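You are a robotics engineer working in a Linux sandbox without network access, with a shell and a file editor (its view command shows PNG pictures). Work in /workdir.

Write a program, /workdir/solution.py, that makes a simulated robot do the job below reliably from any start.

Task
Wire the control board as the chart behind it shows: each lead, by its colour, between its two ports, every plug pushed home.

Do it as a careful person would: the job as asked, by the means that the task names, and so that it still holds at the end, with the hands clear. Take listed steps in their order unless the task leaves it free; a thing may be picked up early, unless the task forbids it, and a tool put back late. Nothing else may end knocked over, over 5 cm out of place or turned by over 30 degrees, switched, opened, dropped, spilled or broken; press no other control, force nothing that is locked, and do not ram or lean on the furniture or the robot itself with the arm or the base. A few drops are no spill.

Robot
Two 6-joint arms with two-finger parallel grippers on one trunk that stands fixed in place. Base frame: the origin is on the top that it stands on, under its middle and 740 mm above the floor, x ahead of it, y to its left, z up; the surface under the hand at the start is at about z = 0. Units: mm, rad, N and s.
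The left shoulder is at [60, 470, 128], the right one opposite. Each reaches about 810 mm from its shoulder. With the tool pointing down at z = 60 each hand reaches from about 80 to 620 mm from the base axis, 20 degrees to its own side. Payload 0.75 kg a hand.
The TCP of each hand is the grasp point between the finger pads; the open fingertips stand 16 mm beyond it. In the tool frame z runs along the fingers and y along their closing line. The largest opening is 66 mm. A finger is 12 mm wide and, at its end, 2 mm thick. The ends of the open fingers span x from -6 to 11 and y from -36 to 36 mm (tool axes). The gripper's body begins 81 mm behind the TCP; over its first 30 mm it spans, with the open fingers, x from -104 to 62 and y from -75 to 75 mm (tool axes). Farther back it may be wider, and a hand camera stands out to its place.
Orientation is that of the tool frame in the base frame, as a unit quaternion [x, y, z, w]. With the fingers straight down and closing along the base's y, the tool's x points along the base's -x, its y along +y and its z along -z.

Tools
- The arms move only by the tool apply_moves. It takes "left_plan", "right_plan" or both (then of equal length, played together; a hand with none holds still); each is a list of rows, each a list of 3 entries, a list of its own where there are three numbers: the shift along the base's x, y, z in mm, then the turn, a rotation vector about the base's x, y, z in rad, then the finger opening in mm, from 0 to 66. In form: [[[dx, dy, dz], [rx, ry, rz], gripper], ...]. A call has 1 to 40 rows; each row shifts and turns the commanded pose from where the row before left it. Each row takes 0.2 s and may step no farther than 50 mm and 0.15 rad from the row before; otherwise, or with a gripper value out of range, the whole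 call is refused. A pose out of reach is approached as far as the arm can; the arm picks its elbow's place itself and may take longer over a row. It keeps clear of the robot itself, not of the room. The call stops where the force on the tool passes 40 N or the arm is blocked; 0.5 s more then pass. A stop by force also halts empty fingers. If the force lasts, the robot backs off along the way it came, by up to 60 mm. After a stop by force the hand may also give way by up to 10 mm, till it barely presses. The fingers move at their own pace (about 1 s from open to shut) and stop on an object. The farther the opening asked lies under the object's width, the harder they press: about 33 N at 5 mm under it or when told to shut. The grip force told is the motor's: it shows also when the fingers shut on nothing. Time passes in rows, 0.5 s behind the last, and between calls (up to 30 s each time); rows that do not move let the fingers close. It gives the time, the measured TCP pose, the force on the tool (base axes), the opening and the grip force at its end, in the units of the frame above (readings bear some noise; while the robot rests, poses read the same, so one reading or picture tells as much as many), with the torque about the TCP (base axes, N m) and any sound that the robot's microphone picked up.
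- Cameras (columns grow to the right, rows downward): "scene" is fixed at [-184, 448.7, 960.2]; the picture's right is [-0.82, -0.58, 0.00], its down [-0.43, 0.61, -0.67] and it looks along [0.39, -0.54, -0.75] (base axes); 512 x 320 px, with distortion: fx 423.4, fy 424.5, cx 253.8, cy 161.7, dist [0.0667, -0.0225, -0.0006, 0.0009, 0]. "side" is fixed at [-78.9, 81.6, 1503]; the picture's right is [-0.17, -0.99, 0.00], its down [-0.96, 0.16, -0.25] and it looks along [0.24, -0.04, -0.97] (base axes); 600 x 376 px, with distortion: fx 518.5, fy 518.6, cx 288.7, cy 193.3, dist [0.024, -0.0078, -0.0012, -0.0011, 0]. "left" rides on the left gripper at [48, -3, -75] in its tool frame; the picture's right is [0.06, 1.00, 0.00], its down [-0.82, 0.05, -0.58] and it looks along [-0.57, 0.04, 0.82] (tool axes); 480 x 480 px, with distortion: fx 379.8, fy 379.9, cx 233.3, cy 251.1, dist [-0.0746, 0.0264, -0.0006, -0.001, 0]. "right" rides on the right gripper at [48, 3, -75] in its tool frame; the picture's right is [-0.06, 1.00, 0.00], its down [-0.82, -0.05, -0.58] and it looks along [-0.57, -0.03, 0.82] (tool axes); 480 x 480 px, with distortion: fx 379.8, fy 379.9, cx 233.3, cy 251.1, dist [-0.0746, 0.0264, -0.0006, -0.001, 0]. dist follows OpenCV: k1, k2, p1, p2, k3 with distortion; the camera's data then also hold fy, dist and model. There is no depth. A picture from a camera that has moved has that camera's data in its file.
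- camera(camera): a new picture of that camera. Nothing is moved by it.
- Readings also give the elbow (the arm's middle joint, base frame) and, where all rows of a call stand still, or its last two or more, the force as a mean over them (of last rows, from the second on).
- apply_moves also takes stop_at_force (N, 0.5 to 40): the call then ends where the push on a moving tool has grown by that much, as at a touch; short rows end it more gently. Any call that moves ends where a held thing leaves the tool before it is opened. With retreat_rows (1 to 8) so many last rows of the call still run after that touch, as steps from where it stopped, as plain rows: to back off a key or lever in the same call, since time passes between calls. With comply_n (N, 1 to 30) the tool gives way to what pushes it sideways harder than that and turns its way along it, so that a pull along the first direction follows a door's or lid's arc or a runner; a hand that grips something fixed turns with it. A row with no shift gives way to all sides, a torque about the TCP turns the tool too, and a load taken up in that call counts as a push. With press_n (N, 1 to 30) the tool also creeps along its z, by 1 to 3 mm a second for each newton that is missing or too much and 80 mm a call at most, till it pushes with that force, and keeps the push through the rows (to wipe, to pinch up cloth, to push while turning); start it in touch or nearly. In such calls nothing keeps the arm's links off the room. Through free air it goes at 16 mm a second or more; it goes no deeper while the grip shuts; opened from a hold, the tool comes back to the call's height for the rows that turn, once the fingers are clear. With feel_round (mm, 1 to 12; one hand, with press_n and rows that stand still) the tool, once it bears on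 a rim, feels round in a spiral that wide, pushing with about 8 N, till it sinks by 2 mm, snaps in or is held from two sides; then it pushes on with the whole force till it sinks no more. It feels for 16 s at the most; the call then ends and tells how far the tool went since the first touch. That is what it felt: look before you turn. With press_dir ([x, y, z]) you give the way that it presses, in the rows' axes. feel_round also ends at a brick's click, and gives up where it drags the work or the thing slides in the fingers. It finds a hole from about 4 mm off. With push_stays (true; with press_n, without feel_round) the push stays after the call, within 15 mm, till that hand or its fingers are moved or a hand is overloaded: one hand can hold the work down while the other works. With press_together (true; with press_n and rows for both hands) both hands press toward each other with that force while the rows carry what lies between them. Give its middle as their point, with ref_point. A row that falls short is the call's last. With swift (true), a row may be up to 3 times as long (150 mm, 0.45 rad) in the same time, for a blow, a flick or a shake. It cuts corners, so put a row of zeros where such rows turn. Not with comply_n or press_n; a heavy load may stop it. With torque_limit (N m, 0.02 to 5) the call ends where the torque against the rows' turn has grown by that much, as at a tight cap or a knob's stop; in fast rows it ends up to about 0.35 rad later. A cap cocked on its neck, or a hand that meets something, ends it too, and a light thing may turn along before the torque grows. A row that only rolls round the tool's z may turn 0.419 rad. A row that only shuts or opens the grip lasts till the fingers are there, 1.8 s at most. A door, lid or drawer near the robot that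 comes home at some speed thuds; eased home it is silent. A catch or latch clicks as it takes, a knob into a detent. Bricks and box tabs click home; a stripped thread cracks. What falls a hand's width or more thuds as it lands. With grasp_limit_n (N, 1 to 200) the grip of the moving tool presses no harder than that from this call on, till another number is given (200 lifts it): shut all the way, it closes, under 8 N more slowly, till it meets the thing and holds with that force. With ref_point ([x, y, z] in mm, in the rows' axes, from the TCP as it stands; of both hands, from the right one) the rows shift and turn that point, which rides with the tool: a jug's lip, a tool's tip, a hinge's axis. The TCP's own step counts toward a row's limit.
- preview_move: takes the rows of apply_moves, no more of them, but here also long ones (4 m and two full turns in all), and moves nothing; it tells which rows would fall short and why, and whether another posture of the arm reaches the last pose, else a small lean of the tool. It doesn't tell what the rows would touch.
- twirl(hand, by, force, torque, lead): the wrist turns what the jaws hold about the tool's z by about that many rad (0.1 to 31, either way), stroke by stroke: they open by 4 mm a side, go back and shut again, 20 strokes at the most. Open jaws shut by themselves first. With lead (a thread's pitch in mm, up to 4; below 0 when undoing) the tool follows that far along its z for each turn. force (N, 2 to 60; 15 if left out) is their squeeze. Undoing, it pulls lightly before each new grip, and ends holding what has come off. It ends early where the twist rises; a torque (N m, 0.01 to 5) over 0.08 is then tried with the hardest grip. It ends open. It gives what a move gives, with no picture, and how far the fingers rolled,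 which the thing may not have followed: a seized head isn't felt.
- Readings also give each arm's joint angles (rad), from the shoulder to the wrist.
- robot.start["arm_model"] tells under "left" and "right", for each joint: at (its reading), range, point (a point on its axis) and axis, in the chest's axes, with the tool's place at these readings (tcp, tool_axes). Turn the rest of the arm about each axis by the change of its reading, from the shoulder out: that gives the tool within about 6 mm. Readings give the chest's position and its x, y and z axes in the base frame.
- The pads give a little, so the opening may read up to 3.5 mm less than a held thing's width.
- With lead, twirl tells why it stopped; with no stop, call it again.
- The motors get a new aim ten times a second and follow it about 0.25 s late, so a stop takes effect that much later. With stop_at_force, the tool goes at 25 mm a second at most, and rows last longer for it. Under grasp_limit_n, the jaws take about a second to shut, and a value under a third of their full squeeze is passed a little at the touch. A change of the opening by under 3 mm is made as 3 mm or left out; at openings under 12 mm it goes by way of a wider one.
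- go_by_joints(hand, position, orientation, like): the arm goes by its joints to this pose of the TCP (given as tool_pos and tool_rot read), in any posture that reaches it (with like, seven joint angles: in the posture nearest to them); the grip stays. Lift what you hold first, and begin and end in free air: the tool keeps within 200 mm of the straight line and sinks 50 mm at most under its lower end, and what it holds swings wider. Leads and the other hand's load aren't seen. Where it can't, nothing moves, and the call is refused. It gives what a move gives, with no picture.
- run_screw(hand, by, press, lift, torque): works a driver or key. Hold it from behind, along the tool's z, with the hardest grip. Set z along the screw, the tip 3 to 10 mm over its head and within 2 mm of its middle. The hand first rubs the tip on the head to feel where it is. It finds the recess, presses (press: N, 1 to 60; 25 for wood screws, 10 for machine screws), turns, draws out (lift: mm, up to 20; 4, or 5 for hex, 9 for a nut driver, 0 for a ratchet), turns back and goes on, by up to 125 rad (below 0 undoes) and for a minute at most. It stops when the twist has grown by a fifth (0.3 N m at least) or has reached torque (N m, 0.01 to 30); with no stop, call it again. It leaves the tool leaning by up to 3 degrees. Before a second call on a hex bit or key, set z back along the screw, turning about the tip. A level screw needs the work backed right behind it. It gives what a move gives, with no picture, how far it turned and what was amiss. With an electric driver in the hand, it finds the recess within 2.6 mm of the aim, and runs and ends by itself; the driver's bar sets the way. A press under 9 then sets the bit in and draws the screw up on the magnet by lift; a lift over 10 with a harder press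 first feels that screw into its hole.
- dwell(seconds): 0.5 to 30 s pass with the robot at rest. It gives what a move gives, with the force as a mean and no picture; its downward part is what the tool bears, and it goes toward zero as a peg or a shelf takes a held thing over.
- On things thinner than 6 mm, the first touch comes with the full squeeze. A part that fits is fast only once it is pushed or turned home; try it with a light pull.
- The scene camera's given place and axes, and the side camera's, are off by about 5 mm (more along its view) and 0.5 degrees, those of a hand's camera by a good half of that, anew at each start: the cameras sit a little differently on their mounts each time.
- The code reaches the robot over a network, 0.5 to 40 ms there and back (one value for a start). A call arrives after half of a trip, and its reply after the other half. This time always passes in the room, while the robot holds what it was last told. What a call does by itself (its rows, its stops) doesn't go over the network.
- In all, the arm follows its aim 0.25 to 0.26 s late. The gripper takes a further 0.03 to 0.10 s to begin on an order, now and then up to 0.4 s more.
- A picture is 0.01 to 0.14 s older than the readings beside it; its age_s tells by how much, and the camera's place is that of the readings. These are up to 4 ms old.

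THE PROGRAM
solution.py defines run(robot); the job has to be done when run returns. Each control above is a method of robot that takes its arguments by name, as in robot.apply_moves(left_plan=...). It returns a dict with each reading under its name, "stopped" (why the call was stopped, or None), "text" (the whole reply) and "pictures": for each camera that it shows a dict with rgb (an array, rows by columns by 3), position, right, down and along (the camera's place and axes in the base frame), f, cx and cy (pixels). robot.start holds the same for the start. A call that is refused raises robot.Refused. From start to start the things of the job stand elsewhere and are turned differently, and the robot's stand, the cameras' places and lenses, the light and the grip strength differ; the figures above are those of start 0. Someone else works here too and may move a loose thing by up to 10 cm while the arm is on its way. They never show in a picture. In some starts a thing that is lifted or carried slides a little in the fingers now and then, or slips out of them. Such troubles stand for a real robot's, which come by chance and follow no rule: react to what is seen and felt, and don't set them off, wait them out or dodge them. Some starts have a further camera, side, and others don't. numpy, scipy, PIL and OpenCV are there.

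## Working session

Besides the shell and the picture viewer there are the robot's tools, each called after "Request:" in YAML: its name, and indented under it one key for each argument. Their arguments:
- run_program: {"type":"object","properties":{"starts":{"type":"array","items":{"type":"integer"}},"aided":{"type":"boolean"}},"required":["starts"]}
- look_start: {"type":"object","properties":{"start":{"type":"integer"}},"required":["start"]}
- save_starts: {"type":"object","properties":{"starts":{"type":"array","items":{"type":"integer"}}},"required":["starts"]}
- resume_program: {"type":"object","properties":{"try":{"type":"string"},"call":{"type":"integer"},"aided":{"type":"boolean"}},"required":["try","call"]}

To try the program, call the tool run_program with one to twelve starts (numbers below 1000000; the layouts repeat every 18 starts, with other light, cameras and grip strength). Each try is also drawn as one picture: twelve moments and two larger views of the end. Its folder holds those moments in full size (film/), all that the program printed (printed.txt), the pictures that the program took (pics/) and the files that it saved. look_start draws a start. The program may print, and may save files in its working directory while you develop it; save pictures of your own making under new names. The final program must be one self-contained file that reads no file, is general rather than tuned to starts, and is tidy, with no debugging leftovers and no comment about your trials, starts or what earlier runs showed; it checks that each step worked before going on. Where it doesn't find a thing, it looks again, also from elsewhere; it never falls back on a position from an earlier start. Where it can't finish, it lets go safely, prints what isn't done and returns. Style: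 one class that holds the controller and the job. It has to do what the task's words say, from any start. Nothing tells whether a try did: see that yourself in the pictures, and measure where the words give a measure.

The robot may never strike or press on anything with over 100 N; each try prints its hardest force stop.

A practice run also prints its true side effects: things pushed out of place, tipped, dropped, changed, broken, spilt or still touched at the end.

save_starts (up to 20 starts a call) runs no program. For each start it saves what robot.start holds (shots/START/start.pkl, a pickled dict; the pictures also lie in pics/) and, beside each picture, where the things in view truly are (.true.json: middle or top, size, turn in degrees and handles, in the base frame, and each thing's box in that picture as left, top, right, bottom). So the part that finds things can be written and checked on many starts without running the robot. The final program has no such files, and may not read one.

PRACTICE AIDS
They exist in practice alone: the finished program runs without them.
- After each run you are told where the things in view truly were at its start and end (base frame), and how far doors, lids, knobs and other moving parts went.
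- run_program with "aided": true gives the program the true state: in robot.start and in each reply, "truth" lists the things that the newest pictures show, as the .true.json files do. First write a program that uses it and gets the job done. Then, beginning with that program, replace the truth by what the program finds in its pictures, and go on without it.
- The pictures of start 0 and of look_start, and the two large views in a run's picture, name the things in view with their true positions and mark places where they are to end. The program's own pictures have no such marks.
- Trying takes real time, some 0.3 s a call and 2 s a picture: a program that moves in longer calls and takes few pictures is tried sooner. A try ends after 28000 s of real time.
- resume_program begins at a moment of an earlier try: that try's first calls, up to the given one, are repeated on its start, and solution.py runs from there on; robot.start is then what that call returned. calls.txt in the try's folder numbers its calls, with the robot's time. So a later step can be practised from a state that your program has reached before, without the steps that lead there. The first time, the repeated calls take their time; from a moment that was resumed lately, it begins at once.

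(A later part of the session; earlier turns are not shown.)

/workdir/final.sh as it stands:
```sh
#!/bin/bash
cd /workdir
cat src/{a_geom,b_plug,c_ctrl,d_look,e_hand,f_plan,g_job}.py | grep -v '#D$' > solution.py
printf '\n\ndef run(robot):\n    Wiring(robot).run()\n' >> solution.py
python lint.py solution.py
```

Request:
run_program:
  starts: [153,171,189,144,147,158,145,149,151,155,160,161]
  aided: true

```text
start 153: the program ran to its end; ended at 858 s after 611 calls; force stops 0; side effects: none; picture: runs/032_start153/film.png
truly, at the start (base frame, mm): red lead middle [250.0, 166.0, 3.0]; red plug middle [239.0, 296.0, 6.0], turned 5.0 degrees; red plug middle [261.0, 36.0, 6.0], turned -175.0 degrees; blue lead middle [153.0, 130.0, 3.0]; blue plug middle [161.0, 262.0, 7.0], turned -3.0 degrees; blue plug middle [145.0, -2.0, 7.0], turned 177.0 degrees; white lead middle [335.0, 182.0, 3.0]; white plug middle [334.0, 312.0, 6.0], turned 1.0 degrees; white plug middle [337.0, 51.0, 6.0], turned -179.0 degrees; orange lead middle [293.0, -190.0, 3.0]; orange plug middle [305.0, -61.0, 6.0], turned -2.0 degrees; orange plug middle [286.0, -319.0, 6.0], turned -179.0 degrees; yellow lead middle [185.0, -165.0, 3.0]; yellow plug middle [185.0, -33.0, 7.0], turned 0.0 degrees; yellow plug middle [185.0, -297.0, 7.0], turned 180.0 degrees; green lead middle [296.0, -217.0, 5.0]
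truly, at the end (base frame, mm): red lead middle [284.0, 250.0, 16.0]; red plug middle [356.0, 292.0, 24.0], turned -90.0 degrees; red plug middle [355.0, 233.0, 24.0], turned -88.0 degrees; blue lead middle [288.0, 124.0, 18.0]; blue plug middle [357.0, 191.0, 24.0], turned -90.0 degrees; blue plug middle [357.0, 73.0, 24.0], turned -90.0 degrees; white lead middle [286.0, 74.0, 15.0]; white plug middle [355.0, 132.0, 24.0], turned -91.0 degrees; white plug middle [355.0, 31.0, 23.0], turned -90.0 degrees; orange lead middle [286.0, -69.0, 15.0]; orange plug middle [356.0, -11.0, 24.0], turned -90.0 degrees; orange plug middle [356.0, -112.0, 24.0], turned -91.0 degrees; yellow lead middle [288.0, -119.0, 17.0]; yellow plug middle [357.0, -53.0, 24.0], turned -91.0 degrees; yellow plug middle [357.0, -171.0, 24.0], turned -90.0 degrees; green lead middle [282.0, -250.0, 18.0]
All leads are wired.

start 171: the program ran to its end; ended at 928 s after 638 calls; force stops 0; side effects: none; picture: runs/032_start171/film.png
truly, at the start (base frame, mm): red lead middle [250.0, 166.0, 3.0]; red plug middle [239.0, 296.0, 6.0], turned 5.0 degrees; red plug middle [261.0, 36.0, 6.0], turned -175.0 degrees; blue lead middle [153.0, 130.0, 3.0]; blue plug middle [161.0, 262.0, 7.0], turned -3.0 degrees; blue plug middle [145.0, -2.0, 7.0], turned 177.0 degrees; white lead middle [335.0, 182.0, 3.0]; white plug middle [334.0, 312.0, 6.0], turned 1.0 degrees; white plug middle [337.0, 51.0, 6.0], turned -179.0 degrees; orange lead middle [293.0, -190.0, 3.0]; orange plug middle [305.0, -61.0, 6.0], turned -2.0 degrees; orange plug middle [286.0, -319.0, 6.0], turned -179.0 degrees; yellow lead middle [185.0, -165.0, 3.0]; yellow plug middle [185.0, -33.0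, 7.0], turned 0.0 degrees; yellow plug middle [185.0, -297.0, 7.0], turned 180.0 degrees; green lead middle [296.0, -217.0, 5.0]
truly, at the end (base frame, mm): red lead middle [284.0, 250.0, 17.0]; red plug middle [356.0, 292.0, 24.0], turned -90.0 degrees; red plug middle [356.0, 232.0, 24.0], turned -87.0 degrees; blue lead middle [288.0, 124.0, 18.0]; blue plug middle [357.0, 191.0, 24.0], turned -90.0 degrees; blue plug middle [357.0, 73.0, 24.0], turned -89.0 degrees; white lead middle [286.0, 74.0, 15.0]; white plug middle [355.0, 132.0, 24.0], turned -90.0 degrees; white plug middle [355.0, 31.0, 24.0], turned -90.0 degrees; orange lead middle [286.0, -69.0, 15.0]; orange plug middle [356.0, -11.0, 24.0], turned -91.0 degrees; orange plug middle [356.0, -112.0, 24.0], turned -90.0 degrees; yellow lead middle [288.0, -119.0, 18.0]; yellow plug middle [357.0, -53.0, 24.0], turned -90.0 degrees; yellow plug middle [357.0, -171.0, 24.0], turned -91.0 degrees; green lead middle [282.0, -249.0, 18.0]
All leads are wired.

start 189: the program ran to its end; ended at 1043 s after 687 calls; force stops 0; side effects: none; picture: runs/032_start189/film.png
truly, at the start (base frame, mm): red lead middle [250.0, 166.0, 3.0]; red plug middle [239.0, 296.0, 6.0], turned 5.0 degrees; red plug middle [261.0, 36.0, 6.0], turned -175.0 degrees; blue lead middle [153.0, 130.0, 3.0]; blue plug middle [161.0, 262.0, 7.0], turned -3.0 degrees; blue plug middle [145.0, -2.0, 7.0], turned 177.0 degrees; white lead middle [335.0, 182.0, 3.0]; white plug middle [334.0, 312.0, 6.0], turned 1.0 degrees; white plug middle [337.0, 51.0, 6.0], turned -179.0 degrees; orange lead middle [293.0, -190.0, 3.0]; orange plug middle [305.0, -61.0, 6.0], turned -2.0 degrees; orange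 plug middle [286.0, -319.0, 6.0], turned -179.0 degrees; yellow lead middle [185.0, -165.0, 3.0]; yellow plug middle [185.0, -33.0, 7.0], turned 0.0 degrees; yellow plug middle [185.0, -297.0, 7.0], turned 180.0 degrees; green lead middle [296.0, -217.0, 5.0]
truly, at the end (base frame, mm): red lead middle [284.0, 251.0, 16.0]; red plug middle [356.0, 292.0, 24.0], turned -90.0 degrees; red plug middle [356.0, 233.0, 24.0], turned -89.0 degrees; blue lead middle [288.0, 123.0, 18.0]; blue plug middle [357.0, 191.0, 24.0], turned -89.0 degrees; blue plug middle [357.0, 73.0, 24.0], turned -89.0 degrees; white lead middle [286.0, 74.0, 16.0]; white plug middle [356.0, 132.0, 24.0], turned -90.0 degrees; white plug middle [355.0, 31.0, 24.0], turned -90.0 degrees; orange lead middle [288.0, -71.0, 13.0]; orange plug middle [356.0, -11.0, 24.0], turned -91.0 degrees; orange plug middle [356.0, -112.0, 23.0], turned -90.0 degrees; yellow lead middle [288.0, -119.0, 17.0]; yellow plug middle [357.0, -53.0, 24.0], turned -90.0 degrees; yellow plug middle [357.0, -171.0, 24.0], turned -91.0 degrees; green lead middle [287.0, -235.0, 21.0]
All leads are wired.

start 144: the program ran to its end; ended at 873 s after 601 calls; force stops 0; side effects: none; picture: runs/032_start144/film.png
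truly, at the start (base frame, mm): red lead middle [329.0, -38.0, 3.0]; red plug middle [325.0, 93.0, 6.0], turned 2.0 degrees; red plug middle [333.0, -168.0, 6.0], turned -178.0 degrees; blue lead middle [178.0, -41.0, 3.0]; blue plug middle [159.0, 90.0, 7.0], turned 8.0 degrees; blue plug middle [197.0, -172.0, 7.0], turned -172.0 degrees; white lead middle [378.0, -72.0, 3.0]; white plug middle [366.0, 58.0, 6.0], turned 5.0 degrees; white plug middle [389.0, -202.0, 6.0], turned -175.0 degrees; orange lead middle [346.0, -389.0, 3.0]; orange plug middle [346.0, -259.0, 6.0], turned 0.0 degrees; orange plug middle [345.0, -520.0, 6.0], turned 180.0 degrees; yellow lead middle [248.0, -290.0, 3.0]; yellow plug middle [250.0, -158.0, 7.0], turned -1.0 degrees; yellow plug middle [246.0, -423.0, 7.0], turned 179.0 degrees; green lead middle [305.0, -408.0, 3.0]
truly, at the end (base frame, mm): red lead middle [334.0, 50.0, 15.0]; red plug middle [405.0, 92.0, 24.0], turned -89.0 degrees; red plug middle [406.0, 33.0, 24.0], turned -89.0 degrees; blue lead middle [338.0, -76.0, 16.0]; blue plug middle [407.0, -9.0, 23.0], turned -90.0 degrees; blue plug middle [408.0, -127.0, 24.0], turned -90.0 degrees; white lead middle [336.0, -126.0, 15.0]; white plug middle [405.0, -68.0, 24.0], turned -90.0 degrees; white plug middle [406.0, -169.0, 24.0], turned -90.0 degrees; orange lead middle [337.0, -268.0, 12.0]; orange plug middle [406.0, -211.0, 24.0], turned -90.0 degrees; orange plug middle [406.0, -312.0, 23.0], turned -91.0 degrees; yellow lead middle [338.0, -319.0, 17.0]; yellow plug middle [408.0, -253.0, 24.0], turned -90.0 degrees; yellow plug middle [407.0, -371.0, 24.0], turned -90.0 degrees; green lead middle [333.0, -451.0, 16.0]
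All leads are wired.

start 147: the program ran to its end; ended at 916 s after 634 calls; force stops 0; side effects: none; picture: runs/032_start147/film.png
truly, at the start (base frame, mm): red lead middle [330.0, 20.0, 3.0]; red plug middle [380.0, 141.0, 6.0], turned -22.0 degrees; red plug middle [281.0, -101.0, 6.0], turned 158.0 degrees; blue lead middle [161.0, -51.0, 3.0]; blue plug middle [138.0, 79.0, 7.0], turned 10.0 degrees; blue plug middle [185.0, -182.0, 7.0], turned -170.0 degrees; white lead middle [363.0, 85.0, 4.0]; white plug middle [354.0, 216.0, 6.0], turned 7.0 degrees; white plug middle [384.0, -43.0, 6.0], turned -173.0 degrees; orange lead middle [361.0, -261.0, 3.0]; orange plug middle [362.0, -130.0, 6.0], turned 0.0 degrees; orange plug middle [360.0, -391.0, 6.0], turned 180.0 degrees; yellow lead middle [322.0, -302.0, 3.0]; yellow plug middle [321.0, -170.0, 7.0], turned 0.0 degrees; yellow plug middle [323.0, -435.0, 7.0], turned -180.0 degrees; green lead middle [373.0, -390.0, 3.0]
truly, at the end (base frame, mm): red lead middle [334.0, 101.0, 18.0]; red plug middle [405.0, 142.0, 25.0], turned -91.0 degrees; red plug middle [406.0, 82.0, 24.0], turned -89.0 degrees; blue lead middle [338.0, -26.0, 18.0]; blue plug middle [407.0, 41.0, 24.0], turned -89.0 degrees; blue plug middle [408.0, -77.0, 24.0], turned -90.0 degrees; white lead middle [335.0, -73.0, 16.0]; white plug middle [405.0, -18.0, 24.0], turned -90.0 degrees; white plug middle [405.0, -119.0, 24.0], turned -90.0 degrees; orange lead middle [336.0, -220.0, 15.0]; orange plug middle [405.0, -161.0, 23.0], turned -89.0 degrees; orange plug middle [406.0, -262.0, 24.0], turned -90.0 degrees; yellow lead middle [338.0, -269.0, 19.0]; yellow plug middle [408.0,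 -203.0, 24.0], turned -90.0 degrees; yellow plug middle [407.0, -321.0, 24.0], turned -90.0 degrees; green lead middle [332.0, -399.0, 16.0]
All leads are wired.

start 158: the program ran to its end; ended at 1023 s after 700 calls; force stops 0; side effects: none; picture: runs/032_start158/film.png
truly, at the start (base frame, mm): red lead middle [294.0, 162.0, 3.0]; red plug middle [287.0, 293.0, 6.0], turned 3.0 degrees; red plug middle [300.0, 32.0, 6.0], turned -177.0 degrees; blue lead middle [164.0, 82.0, 3.0]; blue plug middle [167.0, 215.0, 7.0], turned -2.0 degrees; blue plug middle [160.0, -50.0, 7.0], turned 178.0 degrees; white lead middle [348.0, 147.0, 3.0]; white plug middle [357.0, 277.0, 6.0], turned -4.0 degrees; white plug middle [339.0, 17.0, 6.0], turned 176.0 degrees; orange lead middle [394.0, -266.0, 3.0]; orange plug middle [391.0, -135.0, 6.0], turned 1.0 degrees; orange plug middle [396.0, -396.0, 6.0], turned -179.0 degrees; yellow lead middle [196.0, -229.0, 3.0]; yellow plug middle [211.0, -98.0, 7.0], turned -7.0 degrees; yellow plug middle [180.0, -361.0, 7.0], turned 173.0 degrees; green lead middle [295.0, -247.0, 3.0]
truly, at the end (base frame, mm): red lead middle [334.0, 200.0, 16.0]; red plug middle [405.0, 242.0, 23.0], turned -89.0 degrees; red plug middle [406.0, 182.0, 24.0], turned -88.0 degrees; blue lead middle [338.0, 75.0, 17.0]; blue plug middle [407.0, 141.0, 24.0], turned -90.0 degrees; blue plug middle [408.0, 23.0, 24.0], turned -90.0 degrees; white lead middle [336.0, 24.0, 14.0]; white plug middle [405.0, 82.0, 24.0], turned -89.0 degrees; white plug middle [405.0, -19.0, 24.0], turned -90.0 degrees; orange lead middle [337.0, -119.0, 16.0]; orange plug middle [406.0, -61.0, 24.0], turned -91.0 degrees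; orange plug middle [406.0, -162.0, 24.0], turned -90.0 degrees; yellow lead middle [338.0, -169.0, 18.0]; yellow plug middle [408.0, -103.0, 24.0], turned -90.0 degrees; yellow plug middle [408.0, -221.0, 24.0], turned -90.0 degrees; green lead middle [332.0, -297.0, 15.0]
All leads are wired.

start 145: the program ran to its end; ended at 1041 s after 691 calls; force stops 0; side effects: none; picture: runs/032_start145/film.png
truly, at the start (base frame, mm): red lead middle [258.0, 214.0, 3.0]; red plug middle [207.0, 334.0, 6.0], turned 19.0 degrees; red plug middle [326.0, 103.0, 6.0], turned -143.0 degrees; blue lead middle [139.0, 168.0, 3.0]; blue plug middle [126.0, 300.0, 7.0], turned 6.0 degrees; blue plug middle [152.0, 36.0, 7.0], turned -174.0 degrees; white lead middle [264.0, 231.0, 5.0]; white plug middle [296.0, 357.0, 6.0], turned -19.0 degrees; white plug middle [263.0, 103.0, 6.0], turned -172.0 degrees; orange lead middle [333.0, -208.0, 3.0]; orange plug middle [323.0, -77.0, 6.0], turned 4.0 degrees; orange plug middle [343.0, -338.0, 6.0], turned -176.0 degrees; yellow lead middle [110.0, -107.0, 3.0]; yellow plug middle [105.0, 25.0, 7.0], turned 2.0 degrees; yellow plug middle [116.0, -239.0, 7.0], turned -178.0 degrees; green lead middle [233.0, -103.0, 3.0]
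truly, at the end (base frame, mm): red lead middle [285.0, 249.0, 13.0]; red plug middle [356.0, 292.0, 24.0], turned -90.0 degrees; red plug middle [356.0, 232.0, 24.0], turned -88.0 degrees; blue lead middle [288.0, 123.0, 18.0]; blue plug middle [357.0, 191.0, 24.0], turned -89.0 degrees; blue plug middle [357.0, 73.0, 24.0], turned -89.0 degrees; white lead middle [286.0, 74.0, 16.0]; white plug middle [355.0, 132.0, 24.0], turned -90.0 degrees; white plug middle [355.0, 31.0, 24.0], turned -90.0 degrees; orange lead middle [286.0, -69.0, 15.0]; orange plug middle [356.0, -11.0, 24.0], turned -90.0 degrees; orange plug middle [356.0, -111.0, 24.0], turned -91.0 degrees; yellow lead middle [288.0, -118.0, 18.0]; yellow plug middle [357.0, -52.0, 24.0], turned -92.0 degrees; yellow plug middle [357.0, -171.0, 24.0], turned -90.0 degrees; green lead middle [282.0, -251.0, 17.0]
All leads are wired.

start 149: the program ran to its end; ended at 979 s after 642 calls; force stops 0; side effects: none; picture: runs/032_start149/film.png
truly, at the start (base frame, mm): red lead middle [242.0, 37.0, 3.0]; red plug middle [239.0, 168.0, 6.0], turned 1.0 degrees; red plug middle [246.0, -94.0, 6.0], turned -179.0 degrees; blue lead middle [122.0, -15.0, 3.0]; blue plug middle [164.0, 110.0, 7.0], turned -19.0 degrees; blue plug middle [79.0, -141.0, 7.0], turned 161.0 degrees; white lead middle [294.0, 56.0, 3.0]; white plug middle [285.0, 186.0, 6.0], turned 4.0 degrees; white plug middle [304.0, -74.0, 6.0], turned -176.0 degrees; orange lead middle [323.0, -320.0, 4.0]; orange plug middle [339.0, -188.0, 6.0], turned -3.0 degrees; orange plug middle [324.0, -449.0, 6.0], turned 177.0 degrees; yellow lead middle [288.0, -431.0, 3.0]; yellow plug middle [329.0, -305.0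, 7.0], turned -18.0 degrees; yellow plug middle [246.0, -557.0, 7.0], turned 162.0 degrees; green lead middle [202.0, -339.0, 3.0]
truly, at the end (base frame, mm): red lead middle [284.0, 100.0, 16.0]; red plug middle [356.0, 142.0, 24.0], turned -89.0 degrees; red plug middle [356.0, 82.0, 24.0], turned -88.0 degrees; blue lead middle [288.0, -25.0, 18.0]; blue plug middle [357.0, 41.0, 24.0], turned -90.0 degrees; blue plug middle [357.0, -77.0, 24.0], turned -90.0 degrees; white lead middle [286.0, -76.0, 15.0]; white plug middle [356.0, -18.0, 24.0], turned -90.0 degrees; white plug middle [355.0, -119.0, 24.0], turned -90.0 degrees; orange lead middle [286.0, -219.0, 15.0]; orange plug middle [356.0, -161.0, 24.0], turned -92.0 degrees; orange plug middle [355.0, -262.0, 24.0], turned -91.0 degrees; yellow lead middle [287.0, -268.0, 19.0]; yellow plug middle [357.0, -203.0, 24.0], turned -90.0 degrees; yellow plug middle [357.0, -321.0, 24.0], turned -91.0 degrees; green lead middle [282.0, -400.0, 17.0]
All leads are wired.

start 151: the program ran to its end; ended at 938 s after 666 calls; force stops 0; side effects: none; picture: runs/032_start151/film.png
truly, at the start (base frame, mm): red lead middle [227.0, 176.0, 3.0]; red plug middle [230.0, 307.0, 6.0], turned -2.0 degrees; red plug middle [223.0, 46.0, 6.0], turned 178.0 degrees; blue lead middle [154.0, 34.0, 3.0]; blue plug middle [165.0, 166.0, 7.0], turned -5.0 degrees; blue plug middle [142.0, -98.0, 7.0], turned 175.0 degrees; white lead middle [290.0, 132.0, 3.0]; white plug middle [301.0, 262.0, 6.0], turned -5.0 degrees; white plug middle [278.0, 2.0, 6.0], turned 175.0 degrees; orange lead middle [316.0, -274.0, 3.0]; orange plug middle [305.0, -144.0, 6.0], turned 5.0 degrees;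 orange plug middle [327.0, -404.0, 6.0], turned -175.0 degrees; yellow lead middle [172.0, -143.0, 3.0]; yellow plug middle [172.0, -10.0, 7.0], turned 0.0 degrees; yellow plug middle [172.0, -275.0, 7.0], turned -180.0 degrees; green lead middle [242.0, -230.0, 3.0]
truly, at the end (base frame, mm): red lead middle [283.0, 200.0, 17.0]; red plug middle [355.0, 242.0, 24.0], turned -89.0 degrees; red plug middle [356.0, 183.0, 24.0], turned -90.0 degrees; blue lead middle [288.0, 73.0, 18.0]; blue plug middle [357.0, 141.0, 24.0], turned -89.0 degrees; blue plug middle [357.0, 23.0, 24.0], turned -89.0 degrees; white lead middle [286.0, 24.0, 15.0]; white plug middle [355.0, 82.0, 24.0], turned -90.0 degrees; white plug middle [355.0, -19.0, 24.0], turned -90.0 degrees; orange lead middle [286.0, -117.0, 13.0]; orange plug middle [356.0, -61.0, 24.0], turned -91.0 degrees; orange plug middle [355.0, -162.0, 23.0], turned -92.0 degrees; yellow lead middle [288.0, -169.0, 19.0]; yellow plug middle [357.0, -103.0, 24.0], turned -90.0 degrees; yellow plug middle [357.0, -221.0, 24.0], turned -90.0 degrees; green lead middle [282.0, -300.0, 17.0]
All leads are wired.

start 155: the program ran to its end; ended at 902 s after 693 calls; force stops 0; side effects: none; picture: runs/032_start155/film.png
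truly, at the start (base frame, mm): red lead middle [309.0, 215.0, 3.0]; red plug middle [338.0, 342.0, 6.0], turned -13.0 degrees; red plug middle [281.0, 87.0, 6.0], turned 167.0 degrees; blue lead middle [185.0, 112.0, 3.0]; blue plug middle [178.0, 244.0, 7.0], turned 3.0 degrees; blue plug middle [192.0, -21.0, 7.0], turned -177.0 degrees; white lead middle [371.0, 195.0, 3.0]; white plug middle [373.0, 326.0, 6.0], turned -1.0 degrees; white plug middle [368.0, 65.0, 6.0], turned 179.0 degrees; orange lead middle [351.0, -194.0, 3.0]; orange plug middle [336.0, -64.0, 6.0], turned 7.0 degrees; orange plug middle [367.0, -324.0, 6.0], turned -173.0 degrees; yellow lead middle [227.0, -98.0, 3.0]; yellow plug middle [242.0, 34.0, 7.0], turned -7.0 degrees; yellow plug middle [211.0, -230.0, 7.0], turned 173.0 degrees; green lead middle [245.0, -178.0, 3.0]
truly, at the end (base frame, mm): red lead middle [334.0, 250.0, 14.0]; red plug middle [405.0, 292.0, 23.0], turned -90.0 degrees; red plug middle [405.0, 233.0, 24.0], turned -88.0 degrees; blue lead middle [338.0, 125.0, 17.0]; blue plug middle [407.0, 191.0, 24.0], turned -90.0 degrees; blue plug middle [407.0, 73.0, 24.0], turned -90.0 degrees; white lead middle [336.0, 73.0, 16.0]; white plug middle [405.0, 132.0, 24.0], turned -90.0 degrees; white plug middle [405.0, 31.0, 24.0], turned -90.0 degrees; orange lead middle [337.0, -70.0, 13.0]; orange plug middle [405.0, -11.0, 23.0], turned -90.0 degrees; orange plug middle [406.0, -112.0, 23.0], turned -90.0 degrees; yellow lead middle [338.0, -119.0, 18.0]; yellow plug middle [407.0, -53.0, 24.0], turned -90.0 degrees; yellow plug middle [407.0, -171.0, 24.0], turned -90.0 degrees; green lead middle [332.0, -250.0, 17.0]
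All leads are wired.

start 160: the program ran to its end; ended at 921 s after 640 calls; force stops 0; side effects: none; picture: runs/032_start160/film.png
truly, at the start (base frame, mm): red lead middle [341.0, 24.0, 3.0]; red plug middle [319.0, 153.0, 6.0], turned 9.0 degrees; red plug middle [362.0, -105.0, 6.0], turned -171.0 degrees; blue lead middle [211.0, 31.0, 3.0]; blue plug middle [231.0, 162.0, 7.0], turned -9.0 degrees; blue plug middle [190.0, -100.0, 7.0], turned 171.0 degrees; white lead middle [382.0, -76.0, 3.0]; white plug middle [375.0, 54.0, 6.0], turned 3.0 degrees; white plug middle [388.0, -206.0, 6.0], turned -177.0 degrees; orange lead middle [327.0, -214.0, 3.0]; orange plug middle [329.0, -83.0, 6.0], turned 0.0 degrees; orange plug middle [322.0, -344.0, 6.0], turned 176.0 degrees; yellow lead middle [242.0, -338.0, 3.0]; yellow plug middle [242.0, -206.0, 7.0], turned 0.0 degrees; yellow plug middle [241.0, -471.0, 7.0], turned 180.0 degrees; green lead middle [308.0, -345.0, 3.0]
truly, at the end (base frame, mm): red lead middle [335.0, 100.0, 12.0]; red plug middle [405.0, 142.0, 23.0], turned -91.0 degrees; red plug middle [406.0, 83.0, 24.0], turned -88.0 degrees; blue lead middle [338.0, -25.0, 18.0]; blue plug middle [407.0, 41.0, 24.0], turned -90.0 degrees; blue plug middle [407.0, -77.0, 24.0], turned -90.0 degrees; white lead middle [337.0, -77.0, 15.0]; white plug middle [405.0, -18.0, 24.0], turned -90.0 degrees; white plug middle [406.0, -119.0, 24.0], turned -90.0 degrees; orange lead middle [336.0, -219.0, 14.0]; orange plug middle [406.0, -161.0, 23.0], turned -91.0 degrees; orange plug middle [406.0, -262.0, 24.0], turned -91.0 degrees; yellow lead middle [338.0, -269.0, 17.0]; yellow plug middle [408.0, -203.0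, 24.0], turned -90.0 degrees; yellow plug middle [408.0, -321.0, 24.0], turned -90.0 degrees; green lead middle [333.0, -399.0, 15.0]
All leads are wired.

start 161: the program ran to its end; ended at 872 s after 592 calls; force stops 1, the hardest at 40 N; side effects: none; picture: runs/032_start161/film.png
truly, at the start (base frame, mm): red lead middle [303.0, 124.0, 3.0]; red plug middle [308.0, 254.0, 6.0], turned -3.0 degrees; red plug middle [297.0, -7.0, 6.0], turned 177.0 degrees; blue lead middle [166.0, 63.0, 4.0]; blue plug middle [182.0, 195.0, 7.0], turned -8.0 degrees; blue plug middle [146.0, -68.0, 7.0], turned 172.0 degrees; white lead middle [365.0, 128.0, 3.0]; white plug middle [369.0, 258.0, 6.0], turned -2.0 degrees; white plug middle [362.0, -3.0, 6.0], turned 178.0 degrees; orange lead middle [348.0, -257.0, 3.0]; orange plug middle [357.0, -126.0, 6.0], turned -4.0 degrees; orange plug middle [338.0, -387.0, 6.0], turned 176.0 degrees; yellow lead middle [166.0, -109.0, 3.0]; yellow plug middle [136.0, 21.0, 7.0], turned 13.0 degrees; yellow plug middle [195.0, -238.0, 7.0], turned -167.0 degrees; green lead middle [386.0, -229.0, 3.0]
truly, at the end (base frame, mm): red lead middle [334.0, 200.0, 16.0]; red plug middle [406.0, 242.0, 24.0], turned -90.0 degrees; red plug middle [406.0, 183.0, 24.0], turned -89.0 degrees; blue lead middle [338.0, 74.0, 18.0]; blue plug middle [407.0, 141.0, 24.0], turned -89.0 degrees; blue plug middle [407.0, 23.0, 24.0], turned -90.0 degrees; white lead middle [336.0, 22.0, 16.0]; white plug middle [405.0, 82.0, 24.0], turned -90.0 degrees; white plug middle [405.0, -20.0, 24.0], turned -87.0 degrees; orange lead middle [336.0, -119.0, 15.0]; orange plug middle [406.0, -61.0, 24.0], turned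 -91.0 degrees; orange plug middle [406.0, -162.0, 24.0], turned -90.0 degrees; yellow lead middle [338.0, -169.0, 18.0]; yellow plug middle [407.0, -103.0, 24.0], turned -91.0 degrees; yellow plug middle [407.0, -221.0, 24.0], turned -90.0 degrees; green lead middle [332.0, -298.0, 16.0]
All leads are wired.
```

```bash
cd /workdir && cp -r src src_032 && ./final.sh && sed -n 1,480p solution.py
```

```text
1936 lines; longest 139 ; over 120: 34
"""Wires the control board as the chart behind it shows."""
import itertools

import cv2
import numpy as np
from scipy.linalg import block_diag
from scipy.spatial.transform import Rotation

HANDS = ("left", "right")
DEG = np.pi / 180
OPEN = 66.0

# The board, in its own frame: the origin lies on the bench under the middle of the modules'
# front faces; x points into them, y to the left, z up.
TOP, DEPTH, FEET, PLATE, LIP, PORT_Z, BOARD_END = 48.0, 63.0, 4.0, 8.0, 4.0, 24.0, 325.0
WOOD, BLACK = (165, 128, 75), (28, 28, 28)
MODULES = (  # y, width, colour, width of the printed name, and its ink's middle from y
    (282, 58, (175, 140, 30), 41, 1.9), (202, 90, (180, 170, 150), 39, 0.7), (122, 58, (45, 43, 40), 40, -0.1),
    (0, 174, (110, 110, 105), 82, -0.2), (-122, 58, (190, 90, 30), 34, -0.6), (-202, 90, (35, 115, 105), 38, 0.6),
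    (-282, 58, (80, 50, 115), 42, 0.0))
PORTS = (  # y, kind, label
    (282, "round", "OUT"), (223, "round", "POWER"), (181, "square", "NET"), (122, "flat", "DATA"),
    (63, "square", "NET"), (21, "flat", "DATA"), (-21, "round", "LAMP"), (-63, "square", "BUS"),
    (-122, "round", "IN"), (-181, "square", "IN"), (-223, "square", "OUT"), (-282, "square", "IN"))
LABELS = {  # width, and the ink's middle from the label's: to the left, upward
    "OUT": (19, 0.5, 0.2), "POWER": (29, 0.0, 0.2), "NET": (18, 1.0, 0.2), "DATA": (23, 0.6, 0.0),
    "LAMP": (26, -0.7, -0.1), "BUS": (18.5, 0.5, -0.1), "IN": (9, 0.15, 0.0)}
MOUTHS = {"round": (8.0, 8.0), "square": (14.5, 11.0), "flat": (14.6, 7.2)}

# The chart leans back behind the board and shows it at this scale.
CHART_FOOT, CHART_LEAN, CHART_SCALE = 109.0, 25 * DEG, 0.85
INKS = {  # the hues of its lines against the paper: logarithms of red and of blue over green
    "red": (0.9, 0.0), "orange": (0.52, -0.68), "white": (0.0, 0.0), "blue": (-0.38, 0.55), "yellow": (0.11, -1.15),
    "green": (-0.76, -0.48)}

# A finger's outline in the hand's frame, y counted outward from its pad.
FINGER = np.array([(17.0, 16.5, -15.0), (11.8, 1.0, 15.6), (11.5, 0.0, 15.6), (1.7, 0.0, 16.0), (-17.3, 5.6, -35.0)])

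# The map of the bench, in the base frame, one cell to the millimetre.
MAP_X, MAP_Y = np.arange(-20.0, 540.0), np.arange(-720.0, 720.0)
CELLS = np.stack(np.meshgrid(MAP_X, MAP_Y, [0.0], indexing="ij"), -1)[:, :, 0]

# A wall may stand beside the bench: elbows and hands go no farther than this past the board's ends.
SIDE_ROOM = 170.0
# Heights of a hand, and how far it then has to keep from the axis of its own shoulder.
SHOULDER_ROOM = (16, 70, 140, 240), (207, 188, 110, 0)

# Half of the band within which friction holds each joint, what each metre of reach adds to it,
# and the joints' stiffness in N m per rad.
STICTION = np.array([0.13, 0.15, 0.25, 0.25, 0.25, 0.15]) * DEG
STICTION_BY_REACH = np.array([0.0, 1.8, 0.35, 0.0, 0.0, 0.0]) * DEG
STIFFNESS = np.array([170.0, 150.0, 400.0, 50.0, 150.0, 20.0])


# ---------------------------------------------------------------------------- geometry

def pose(turn=(0, 0, 0), shift=(0, 0, 0)):
    """A 4 x 4 pose from a rotation vector (or matrix) and a shift."""
    T = np.eye(4)
    turn = np.array(turn, float)
    T[:3, :3] = turn if turn.ndim == 2 else cv2.Rodrigues(turn)[0]
    T[:3, 3] = shift
    return T


def inverse(T):
    return pose(T[:3, :3].T, -T[:3, :3].T @ T[:3, 3])


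def apply(T, points):
    return np.asarray(points, float) @ T[:3, :3].T + T[:3, 3]


def rotvec(R):
    return Rotation.from_matrix(R[:3, :3]).as_rotvec()


def nudge(z):
    """A small pose from three shifts and three turns."""
    return pose(z[3:6], z[:3])


def offset(T):
    """The inverse of nudge."""
    return np.r_[T[:3, 3], rotvec(T)]


def gap(A, B):
    """Shift and turn from pose A to pose B, in the axes that both are given in."""
    return np.r_[B[:3, 3] - A[:3, 3], rotvec(B[:3, :3] @ A[:3, :3].T)]


def flat(x, y, z, yaw):
    return pose((0, 0, yaw), (x, y, z))


def raised(T, height):
    return pose(shift=(0, 0, height)) @ T


def heading(T):
    return np.arctan2(T[1, 0], T[0, 0])


def wrap(angle):
    return (angle + np.pi) % (2 * np.pi) - np.pi


def downward(lean=0.0):
    """The hand pointing down, its camera behind it, its fingers leaning ahead (+x) by lean."""
    return pose((0, -lean, 0)) @ pose((0, np.pi, 0))


def spread(*sigmas):
    """A covariance from three spreads in mm and three in degrees."""
    return np.diag((np.array(sigmas, float) * [1, 1, 1, DEG, DEG, DEG]) ** 2)


def chain(arm, q):
    """How each joint's axis, and last the tool, is displaced at joint angles q."""
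    links = [np.eye(4)]
    for axis, point, angle in zip(arm["axis"], arm["point"], q - arm["at"]):
        R = cv2.Rodrigues(axis * angle)[0]
        links.append(links[-1] @ pose(R, point - R @ point))
    return np.array(links)


def forward(arm, q):
    """The tool's pose at joint angles q, and the Jacobian of its shift and turn."""
    links = chain(arm, q)
    T = links[-1] @ arm["tool"]
    axes, points = (np.einsum("nij,nj->ni", links[:-1, :3, :3], arm[key]) for key in ("axis", "point"))
    return T, np.vstack([np.cross(axes, T[:3, 3] - points - links[:-1, :3, 3]).T, axes.T])


def solve(arm, target, q):
    """Joint angles near q that put the tool at target, or None."""
    q = np.array(q, float)
    weight = np.array([1, 1, 1, 200, 200, 200.0])
    for _ in range(10):
        T, J = forward(arm, q)
        miss, J = gap(T, target) * weight, J * weight[:, None]
        if np.abs(miss).max() < 0.01:
            return q
        step = np.linalg.solve(J.T @ J + 4 * np.eye(6), J.T @ miss)
        q = np.clip(q + step * min(1, 0.5 / np.abs(step).max()), *arm["range"].T)
    return None


def project(view, points):
    """Pixels of points given in the camera's frame."""
    points = np.asarray(points, float)
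    depth = np.maximum(points[..., 2], 5.0)
    x, y = np.clip(points[..., 0] / depth, -3, 3), np.clip(points[..., 1] / depth, -3, 3)
    k1, k2, p1, p2 = view["dist"][:4]
    r2 = np.minimum(x * x + y * y, 1.5)
    scale = 1 + k1 * r2 + k2 * r2 * r2
    return np.stack([view["f"] * (x * scale + 2 * p1 * x * y + p2 * (r2 + 2 * x * x)) + view["cx"],
                     view["fy"] * (y * scale + p1 * (r2 + 2 * y * y) + 2 * p2 * x * y) + view["cy"]], -1)


def sample(image, pixels):
    pixels = np.asarray(pixels, np.float32)
    if pixels.ndim == 2:
        return sample(image, pixels[:, None])[:, 0]
    return cv2.remap(image, pixels[..., 0], pixels[..., 1], cv2.INTER_LINEAR)


def camera_pose(picture):
    u, _, v = np.linalg.svd(np.array([picture["right"], picture["down"], picture["along"]], float).T)
    return pose(u @ v, picture["position"])


def fit(view, T, prior, measure, rounds, guess=(0,) * 6, bloom=1e-3):
    """Refines T (a thing's pose in the camera's frame) under a prior covariance in the thing's frame.

    measure(T, round) gives points of the thing, the pixels where they are seen, the direction in
    which each is measured and its spread; bloom is the spread of an error that all of them share.
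    Returns the change, its covariance and the residuals.
    """
    z, stiffness = np.r_[guess, 0.0], np.linalg.inv(block_diag(prior, bloom ** 2))
    normal, residual = stiffness, np.zeros(0)
    steps = np.diag([1e-2] * 3 + [1e-4] * 3 + [1e-2])
    for each in rounds:
        found = measure(T @ nudge(z), each)
        if len(found) == 0:
            return np.zeros(6), prior, np.zeros(0)
        points, seen, direction, sigma = found[:, :3], found[:, 3:5], found[:, 5:7], found[:, 7]

        def misses(change):
            return (np.sum((project(view, apply(T @ nudge(change), points)) - seen) * direction, 1) + change[6]) / sigma

        residual = misses(z)
        J = np.array([(misses(z + step) - residual) / step.sum() for step in steps]).T
        for softness in (8, 4, 2, 1.5, 1.5):
            weight = 1 / (1 + (residual / softness) ** 2)
            normal = J.T @ (J * weight[:, None]) + stiffness
            z = z - np.linalg.solve(normal, J.T @ (residual * weight) + stiffness @ z)
            residual = misses(z)
    return z[:6], np.linalg.inv(normal)[:6, :6], residual


def find_edges(view, T, edges, reach, sigma, least=0.4):
    """Looks across a thing's edges for steps of the expected colour.

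    Each row of edges holds a point, the edge's direction, a direction to its inner side and the
    colour step (inner less outer, in roots of the values). Returns rows as fit() takes them.
    """
    points, along, inward, contrast = edges[:, :3], edges[:, 3:6], edges[:, 6:9], edges[:, 9:]
    pixels = project(view, apply(T, points))
    tangent = project(view, apply(T, points + along)) - pixels
    across = np.c_[-tangent[:, 1], tangent[:, 0]] / (np.linalg.norm(tangent, axis=1)[:, None] + 1e-9)
    across *= np.sign(np.sum(across * (project(view, apply(T, points + inward)) - pixels), 1))[:, None]
    ticks = np.arange(-reach - 1.5, reach + 1.6, 0.5)
    line = pixels[:, None] + across[:, None] * ticks[None, :, None]
    shade = np.einsum("nkc,nc->nk", sample(view["root"], line), contrast / np.linalg.norm(contrast, axis=1)[:, None])
    free = sample(view["free"], line) > 0.99
    step = (shade[:, 4:] - shade[:, :-4]) * (free[:, 4:] & free[:, :-4])
    best = step[:, 1:-1].argmax(1) + 1
    before, peak, after = (step[np.arange(len(step)), best + k] for k in (-1, 0, 1))
    good = (peak > least) & (before > 0) & (after > 0) & (peak >= np.maximum(before, after))
    good &= sample(view["free"], pixels) > 0.99
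    place = ticks[best + 2] + 0.25 * (before - after) / np.minimum(before - 2 * peak + after, -1e-6)
    return np.c_[points, pixels + across * place[:, None], across, np.full(len(points), sigma)][good]


def edge_rows(start, end, inward, inner, outer, pitch=6.0, margin=4.0):
    """Points along a straight edge, as find_edges() takes them."""
    start, end = np.array(start, float), np.array(end, float)
    length = np.linalg.norm(end - start)
    along = (end - start) / length
    return [np.r_[start + along * s, along, inward, np.sqrt(inner) - np.sqrt(outer)]
            for s in np.linspace(margin, length - margin, max(2, int(length / pitch)))]


# ---------------------------------------------------------------------------- the fingers

def finger_outline(opening, side):
    return FINGER * [1, side, 1] + [0, side * opening / 2, 0]


def free_of_fingers(view, mount, opening, margin=3):
    """1 where the picture is not covered by the fingers."""
    height, width = view["rgb"].shape[:2]
    free = np.ones((height, width), np.uint8)
    for side in (-1, 1):
        far, *tip, root = project(view, apply(inverse(mount), finger_outline(opening, side)))
        far, root = tip[0] + 8 * (far - tip[0]), tip[-1] + 3 * (root - tip[-1])
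        outline = np.array([far, *tip, root, (far[0], root[1])])
        cv2.fillPoly(free, [np.int32(outline * 4)], 0, shift=2)
    free[[0, -1]], free[:, [0, -1]] = 0, 0
    return cv2.erode(free, np.ones((2 * margin + 1,) * 2, np.uint8)).astype(np.float32)


def find_mount(views, mount):
    """The camera's pose in the frame of the fingers, from their outline in several pictures."""
    brightest = np.max([view["root"] for view in views], 0)
    view = dict(views[0], root=brightest, free=np.ones(brightest.shape[:2], np.float32))
    rows = []
    for side in (-1, 1):
        far, back, tip, front, root = finger_outline(view["opening"], side)
        rows += edge_rows(back, (back + far) / 2, (0, side, -3), BLACK, WOOD, 2, 1.5)
        rows += edge_rows(tip, front, (0, side, 0), BLACK, WOOD, 1, 1.5)
        rows += edge_rows(front, (front + root) / 2, (0, side, 0), BLACK, WOOD, 3, 1.5)
    z, _, residual = fit(view, inverse(mount), spread(4, 4, 4, 0.3, 0.3, 0.3),
                         lambda T, reach: find_edges(view, T, np.array(rows), reach, reach / 5, 0.8), (30, 15, 6, 3))
    if np.sum(np.abs(residual) < 2) < len(rows) / 2:
        return None
    return inverse(inverse(mount) @ nudge(z))


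# ---------------------------------------------------------------------------- the board

def board_edges():
    rows = edge_rows((-LIP, -BOARD_END, FEET), (-LIP, BOARD_END, FEET), (0, 0, 1), BLACK, WOOD)
    for y, width, colour, _, _ in MODULES:
        colour = np.array(colour)
        if colour.max() < 60:
            continue
        rows += edge_rows((0, y - width / 2, PLATE), (0, y + width / 2, PLATE), (0, 0, 1), colour, BLACK)
        for side in (-1, 1):
            end = y + side * width / 2
            rows += edge_rows((0, end, PLATE), (0, end, TOP), (0, -side, 0), colour, colour * 0.3)
            rows += edge_rows((0, end, TOP), (0.6 * DEPTH, end, TOP), (0, -side, 0), colour, colour * 0.3)
    return np.array(rows)


def board_marks():
    """The ports and the printing: middle, its ink's offset, upward direction, width and height."""
    marks = []
    for y, kind, label in PORTS:
        width, aside, up = LABELS[label]
        marks.append(((0, y, PORT_Z), (0, 0), (0, 0, 1), *MOUTHS[kind]))
        marks.append(((0, y, 40.0), (aside, up), (0, 0, 1), width, 7.0))
        marks.append(((10.3, y, TOP + 0.25), (aside, up), (1, 0, 0), width, 7.0))
    return marks + [((28.4, y, TOP + 0.25), (aside, 0), (1, 0, 0), width, 9.0) for y, _, _, width, aside in MODULES]


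BOARD_EDGES, BOARD_MARKS = board_edges(), board_marks()


def find_marks(view, T, sigma):
    """Finds the middles of the ports and labels near where T puts them; rows as fit() takes them."""
    rows, eye = [], inverse(T)[:3, 3]
    left = np.array([0.0, 1.0, 0.0])
    for index, (middle, ink, up, width, height) in enumerate(BOARD_MARKS):
        middle, up = np.array(middle, float), np.array(up, float)
        sight = eye - middle
        distance = np.linalg.norm(sight)
        if sight @ np.cross(up, left) * view["f"] < 0.45 * distance ** 2 or index in view.get("hidden", ()):
            continue
        a = np.arange(-width / 2 - 3, width / 2 + 3.1, 0.4)
        b = np.arange(-height / 2 - 2, height / 2 + 2.1, 0.4)
        place = middle
        for _ in range(2):
            pixels = project(view, apply(T, place + a[None, :, None] * left + b[:, None, None] * up))
            shown = sample(view["free"], pixels).min(0) > 0.99
            whole = shown[4:-4].all()
            if shown.sum() < 25 or (not whole and index % 3 == 0 and index < 36):
                break
            patch = sample(view["log"], pixels)[:, shown]
            low, high = (cv2.blur(rim.mean(0, keepdims=True), (9, 1)) for rim in (patch[:2], patch[-2:]))
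            share = np.linspace(0, 1, len(b))[:, None, None]
            ink_depth = np.linalg.norm(patch - low * (1 - share) - high * share, axis=-1)
            full = np.percentile(ink_depth, 93)
            if full < 0.15:
                break
            weight = np.clip(ink_depth / full - 0.3, 0, 0.5)
            move = np.array([weight.sum(0) @ a[shown], weight.sum(1) @ b]) / weight.sum()
            place = place + (move[0] - ink[0]) * whole * left + move[1] * up
        else:
            breadth = np.sqrt(weight.sum(1) @ (b - move[1]) ** 2 / weight.sum()) / height
            if not 0.17 < breadth < 0.42 or abs(move[1]) > 0.8 or np.linalg.norm(low - high, axis=-1).max() > 0.6:
                continue
            seen = place + (ink[0] if whole else move[0]) * left
            point = middle + (ink[0] if whole else move[0]) * left + ink[1] * whole * up
            pixel, to_left, to_up = project(view, apply(T, [seen, seen + left, seen + up]))
            for line, size in ((to_left - pixel, 1 if whole else 3), (to_up - pixel, 1 + width / 15 if whole else 0)):
                if size:
                    rows.append(np.r_[point, pixel, np.array([-line[1], line[0]]) / np.linalg.norm(line), sigma * size, index])
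    return np.array(rows)


def sketch_board(view, T, shrink, border):
    """A coarse drawing of the board at T, with its coverage as a fourth channel."""
    size = np.array(view["rgb"].shape[:2]) // shrink + 2 * border
    image = np.zeros((*size, 4), np.uint8)

    def face(corners, colour):
        corners = apply(T, corners)
        if corners[:, 2].min() > 15:
            pixels = project(view, corners) / shrink + border
            cv2.fillConvexPoly(image, np.int32(pixels * 8), [int(v) for v in colour] + [255], 8, 3)

    for y in range(-340, 340, 20):
        face([(-25, y, 0), (DEPTH + 40, y, 0), (DEPTH + 40, y + 20, 0), (-25, y + 20, 0)], WOOD)
    for y in np.arange(-BOARD_END, BOARD_END, 26):
        face([(-LIP, y, FEET), (DEPTH + LIP, y, PLATE), (DEPTH + LIP, y + 26, PLATE), (-LIP, y + 26, FEET)], BLACK)
    eye = inverse(T)[:3, 3]
    for y, width, colour, _, _ in sorted(MODULES, key=lambda module: -abs(module[0] - eye[1])):
        a, b, colour = y - width / 2, y + width / 2, np.array(colour)
        for end in (a, b):
            face([(0, end, PLATE), (DEPTH, end, PLATE), (DEPTH, end, TOP), (0, end, TOP)], colour * 0.5)
        face([(0, a, PLATE), (0, b, PLATE), (0, b, TOP), (0, a, TOP)], colour * 0.85)
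        face([(0, a, TOP), (0, b, TOP), (DEPTH, b, TOP), (DEPTH, a, TOP)], colour)
    return image.astype(np.float32)


def correlate(image, shown, pattern, covered):
    """Normalised correlation of a masked pattern over a masked image, and the overlap's area."""
    def slide(a, b):
        return cv2.matchTemplate(np.ascontiguousarray(a, np.float32), np.ascontiguousarray(b, np.float32), cv2.TM_CCORR)

    area = slide(shown, covered) + 1
    both = first = second = 0
    for k in range(3):
        a, b = image[..., k] * shown, pattern[..., k] * covered
        sum_a, sum_b = slide(a, covered), slide(shown, b)
        both = both + slide(a, b) - sum_a * sum_b / area
        first = first + slide(a * image[..., k], covered) - sum_a ** 2 / area
        second = second + slide(shown, b * pattern[..., k]) - sum_b ** 2 / area
    return both / np.sqrt(np.maximum(first * second, 1.0)), area


def match_board(view, T, border):
    """Rolls and swings the camera till the drawing of the board fits the picture; also gives the score."""
    shrink = 4
    picture = cv2.resize(view["root"], None, fx=1 / shrink, fy=1 / shrink, interpolation=cv2.INTER_AREA)
    free = cv2.resize(view["free"], None, fx=1 / shrink, fy=1 / shrink, interpolation=cv2.INTER_AREA) > 0.99
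    best = (-1.0, T)
    for roll in np.arange(-8, 9, 2) * DEG:
        rolled = pose((0, 0, roll)) @ T
        sketch = sketch_board(view, rolled, shrink, border)
        score, area = correlate(np.sqrt(sketch[..., :3]), sketch[..., 3] / 255, picture, free)
        score *= area > 1200
        row, column = np.unravel_index(score.argmax(), score.shape)
        if score[row, column] > best[0]:
            swing = np.array([row - border, border - column, 0]) * shrink / view["f"]
            best = (score[row, column], pose(swing) @ rolled)
    return best


def overhead(view, xs, ys, z):
    """Pixels of a level grid, whether the picture shows them, and how far the eye is off each point's plumb line."""
    points = np.stack([*np.meshgrid(xs, ys, indexing="ij"), np.full((len(xs), len(ys)), z)], -1)
    seen = apply(inverse(view["eye"]), points)
    pixels = project(view, seen)
    shown = (sample(view["free"], pixels) > 0.99) & (seen[..., 2] > 30)
    return pixels, shown, np.linalg.norm(points[..., :2] - view["eye"][:2, 3], axis=-1) / (view["eye"][2, 3] - z)


def spot_board(view):
    """The likeliest places and yaws of the board, from its modules' colours."""
    cell, reach = 5.0, 70
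    xs, ys = (view["eye"][k, 3] + cell * np.arange(-150, 151) for k in (0, 1))
    pixels, shown, slant = overhead(view, xs, ys, TOP)
    picture, shown = sample(cv2.blur(view["root"], (5, 5)), pixels), shown & (slant < 1.1)
    u, v = np.meshgrid(*[cell * np.arange(-reach, reach + 1)] * 2, indexing="ij")
    found, places = [], []
    for yaw in np.arange(-28, 29, 4) * DEG:
        x, y = u * np.cos(yaw) + v * np.sin(yaw), v * np.cos(yaw) - u * np.sin(yaw)
        pattern = np.zeros((*x.shape, 3)) + WOOD
        for middle, width, colour, _, _ in MODULES:
            pattern[(np.abs(y - middle) < width / 2 + 3) & (x > -20) & (x < DEPTH)] = colour
        covered = (x > -45) & (x < DEPTH + 20) & (np.abs(y) < BOARD_END + 20)
        score, area = correlate(picture, shown, np.sqrt(pattern), covered)
        score *= np.minimum(area / 1100, 1)
        for _ in range(2):
            i, j = np.unravel_index(score.argmax(), score.shape)
            found.append((score[i, j], xs[i + reach], ys[j + reach], 0.0, yaw))
            score[max(i - 12, 0):i + 12, max(j - 12, 0):j + 12] = 0
    for score, *place in sorted(found, reverse=True):
        if score > 0.4 and all(np.hypot(place[0] - other[0], place[1] - other[1]) > 60 for other in places):
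            places.append(np.array(place))
    return places[:3]


# ---------------------------------------------------------------------------- the chart

def read_lines(view, sheet):
    """The colour of the line that leaves each port of the chart, for those that the picture shows.

    The sheet's frame lies at the middle of its foot; the drawing is found by the modules' boxes.
    """
    ups, ys, leeway = np.arange(185, 300), np.arange(-275, 276), 30
    pattern = np.full((len(ups), len(ys), 3), 200.0)
    for y, width, colour, _, _ in MODULES:
        pattern[np.ix_(np.abs(ups - 254) < 37, np.abs(ys - CHART_SCALE * y) < CHART_SCALE * width / 2)] = colour
    for y, _, _ in PORTS:
        pattern[np.ix_(np.abs(ups - 225) < 7, np.abs(ys - CHART_SCALE * y) < 7)] = BLACK
    y, up = np.meshgrid(*(np.arange(axis[0] - leeway, axis[-1] + leeway + 1) for axis in (ys, ups)))
    pixels = project(view, apply(inverse(view["eye"]) @ sheet, np.stack([0 * y, y, up], -1)))
    shown = sample(view["free"], pixels) > 0.99
    score, area = correlate(sample(view["root"], pixels), shown, np.sqrt(pattern), np.ones(pattern.shape[:2]))
    row, column = np.unravel_index(np.argmax(score * (area > 8000)), score.shape)
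    band, shown = sample(view["log"], pixels)[row:row + 24], shown[row:row + 24].all(0)
    lines = {}
    for port, (y, _, _) in enumerate(PORTS):
        middle = column + int(CHART_SCALE * y - ys[0])
        profile = np.median(band[:, middle - 20:middle + 21], 0)
        tone = cv2.blur((profile - np.percentile(profile, 70, 0))[None], (3, 1))[0, 14:27]
        red, green, blue = tone[np.ptp(tone, axis=1).argmax()]
        miss, colour = min((np.hypot(red - green - ink[0], blue - green - ink[1]), each) for each, ink in INKS.items())
        if score[row, column] > 0.6 and shown[middle - 20:middle + 21].all() and miss < 0.45:
            lines[port] = colour
    return lines


# ---------------------------------------------------------------------------- leads and plugs

# Each lead's kind of plug, and its hue against the wood (logarithms of red and of blue over green).
LEADS = {"red": ("round", (0.95, 0.15)), "orange": ("round", (0.45, -0.75)), "white": ("flat", (-0.16, 0.36)),
         "blue": ("square", (-0.65, 0.95)), "yellow": ("square", (0.0, -1.2)), "green": ("square", (-1.0, -0.25))}
# A plug's frame lies in its body's front face, x toward the nose. Sizes are along, across, up.
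BODY, BOOT, MIDDLE = 29.1, 10.5, np.array([-14.5, 0.0, 0.0])
SHAPES = {"square": {"body": (BODY, 16.0, 13.0), "nose": (11.0, 11.7, 8.0)},
          "flat": {"body": (BODY, 16.0, 12.0), "nose": (7.4, 12.0, 4.5)},
          "round": {"body": (BODY, 13.0, 13.0), "nose": (8.0, 5.5, 5.5)}}
# The cable's length and thickness, and the steps in which it is followed.
CABLE, THICK, STEP = 222.0, 5.0, 4.0
```

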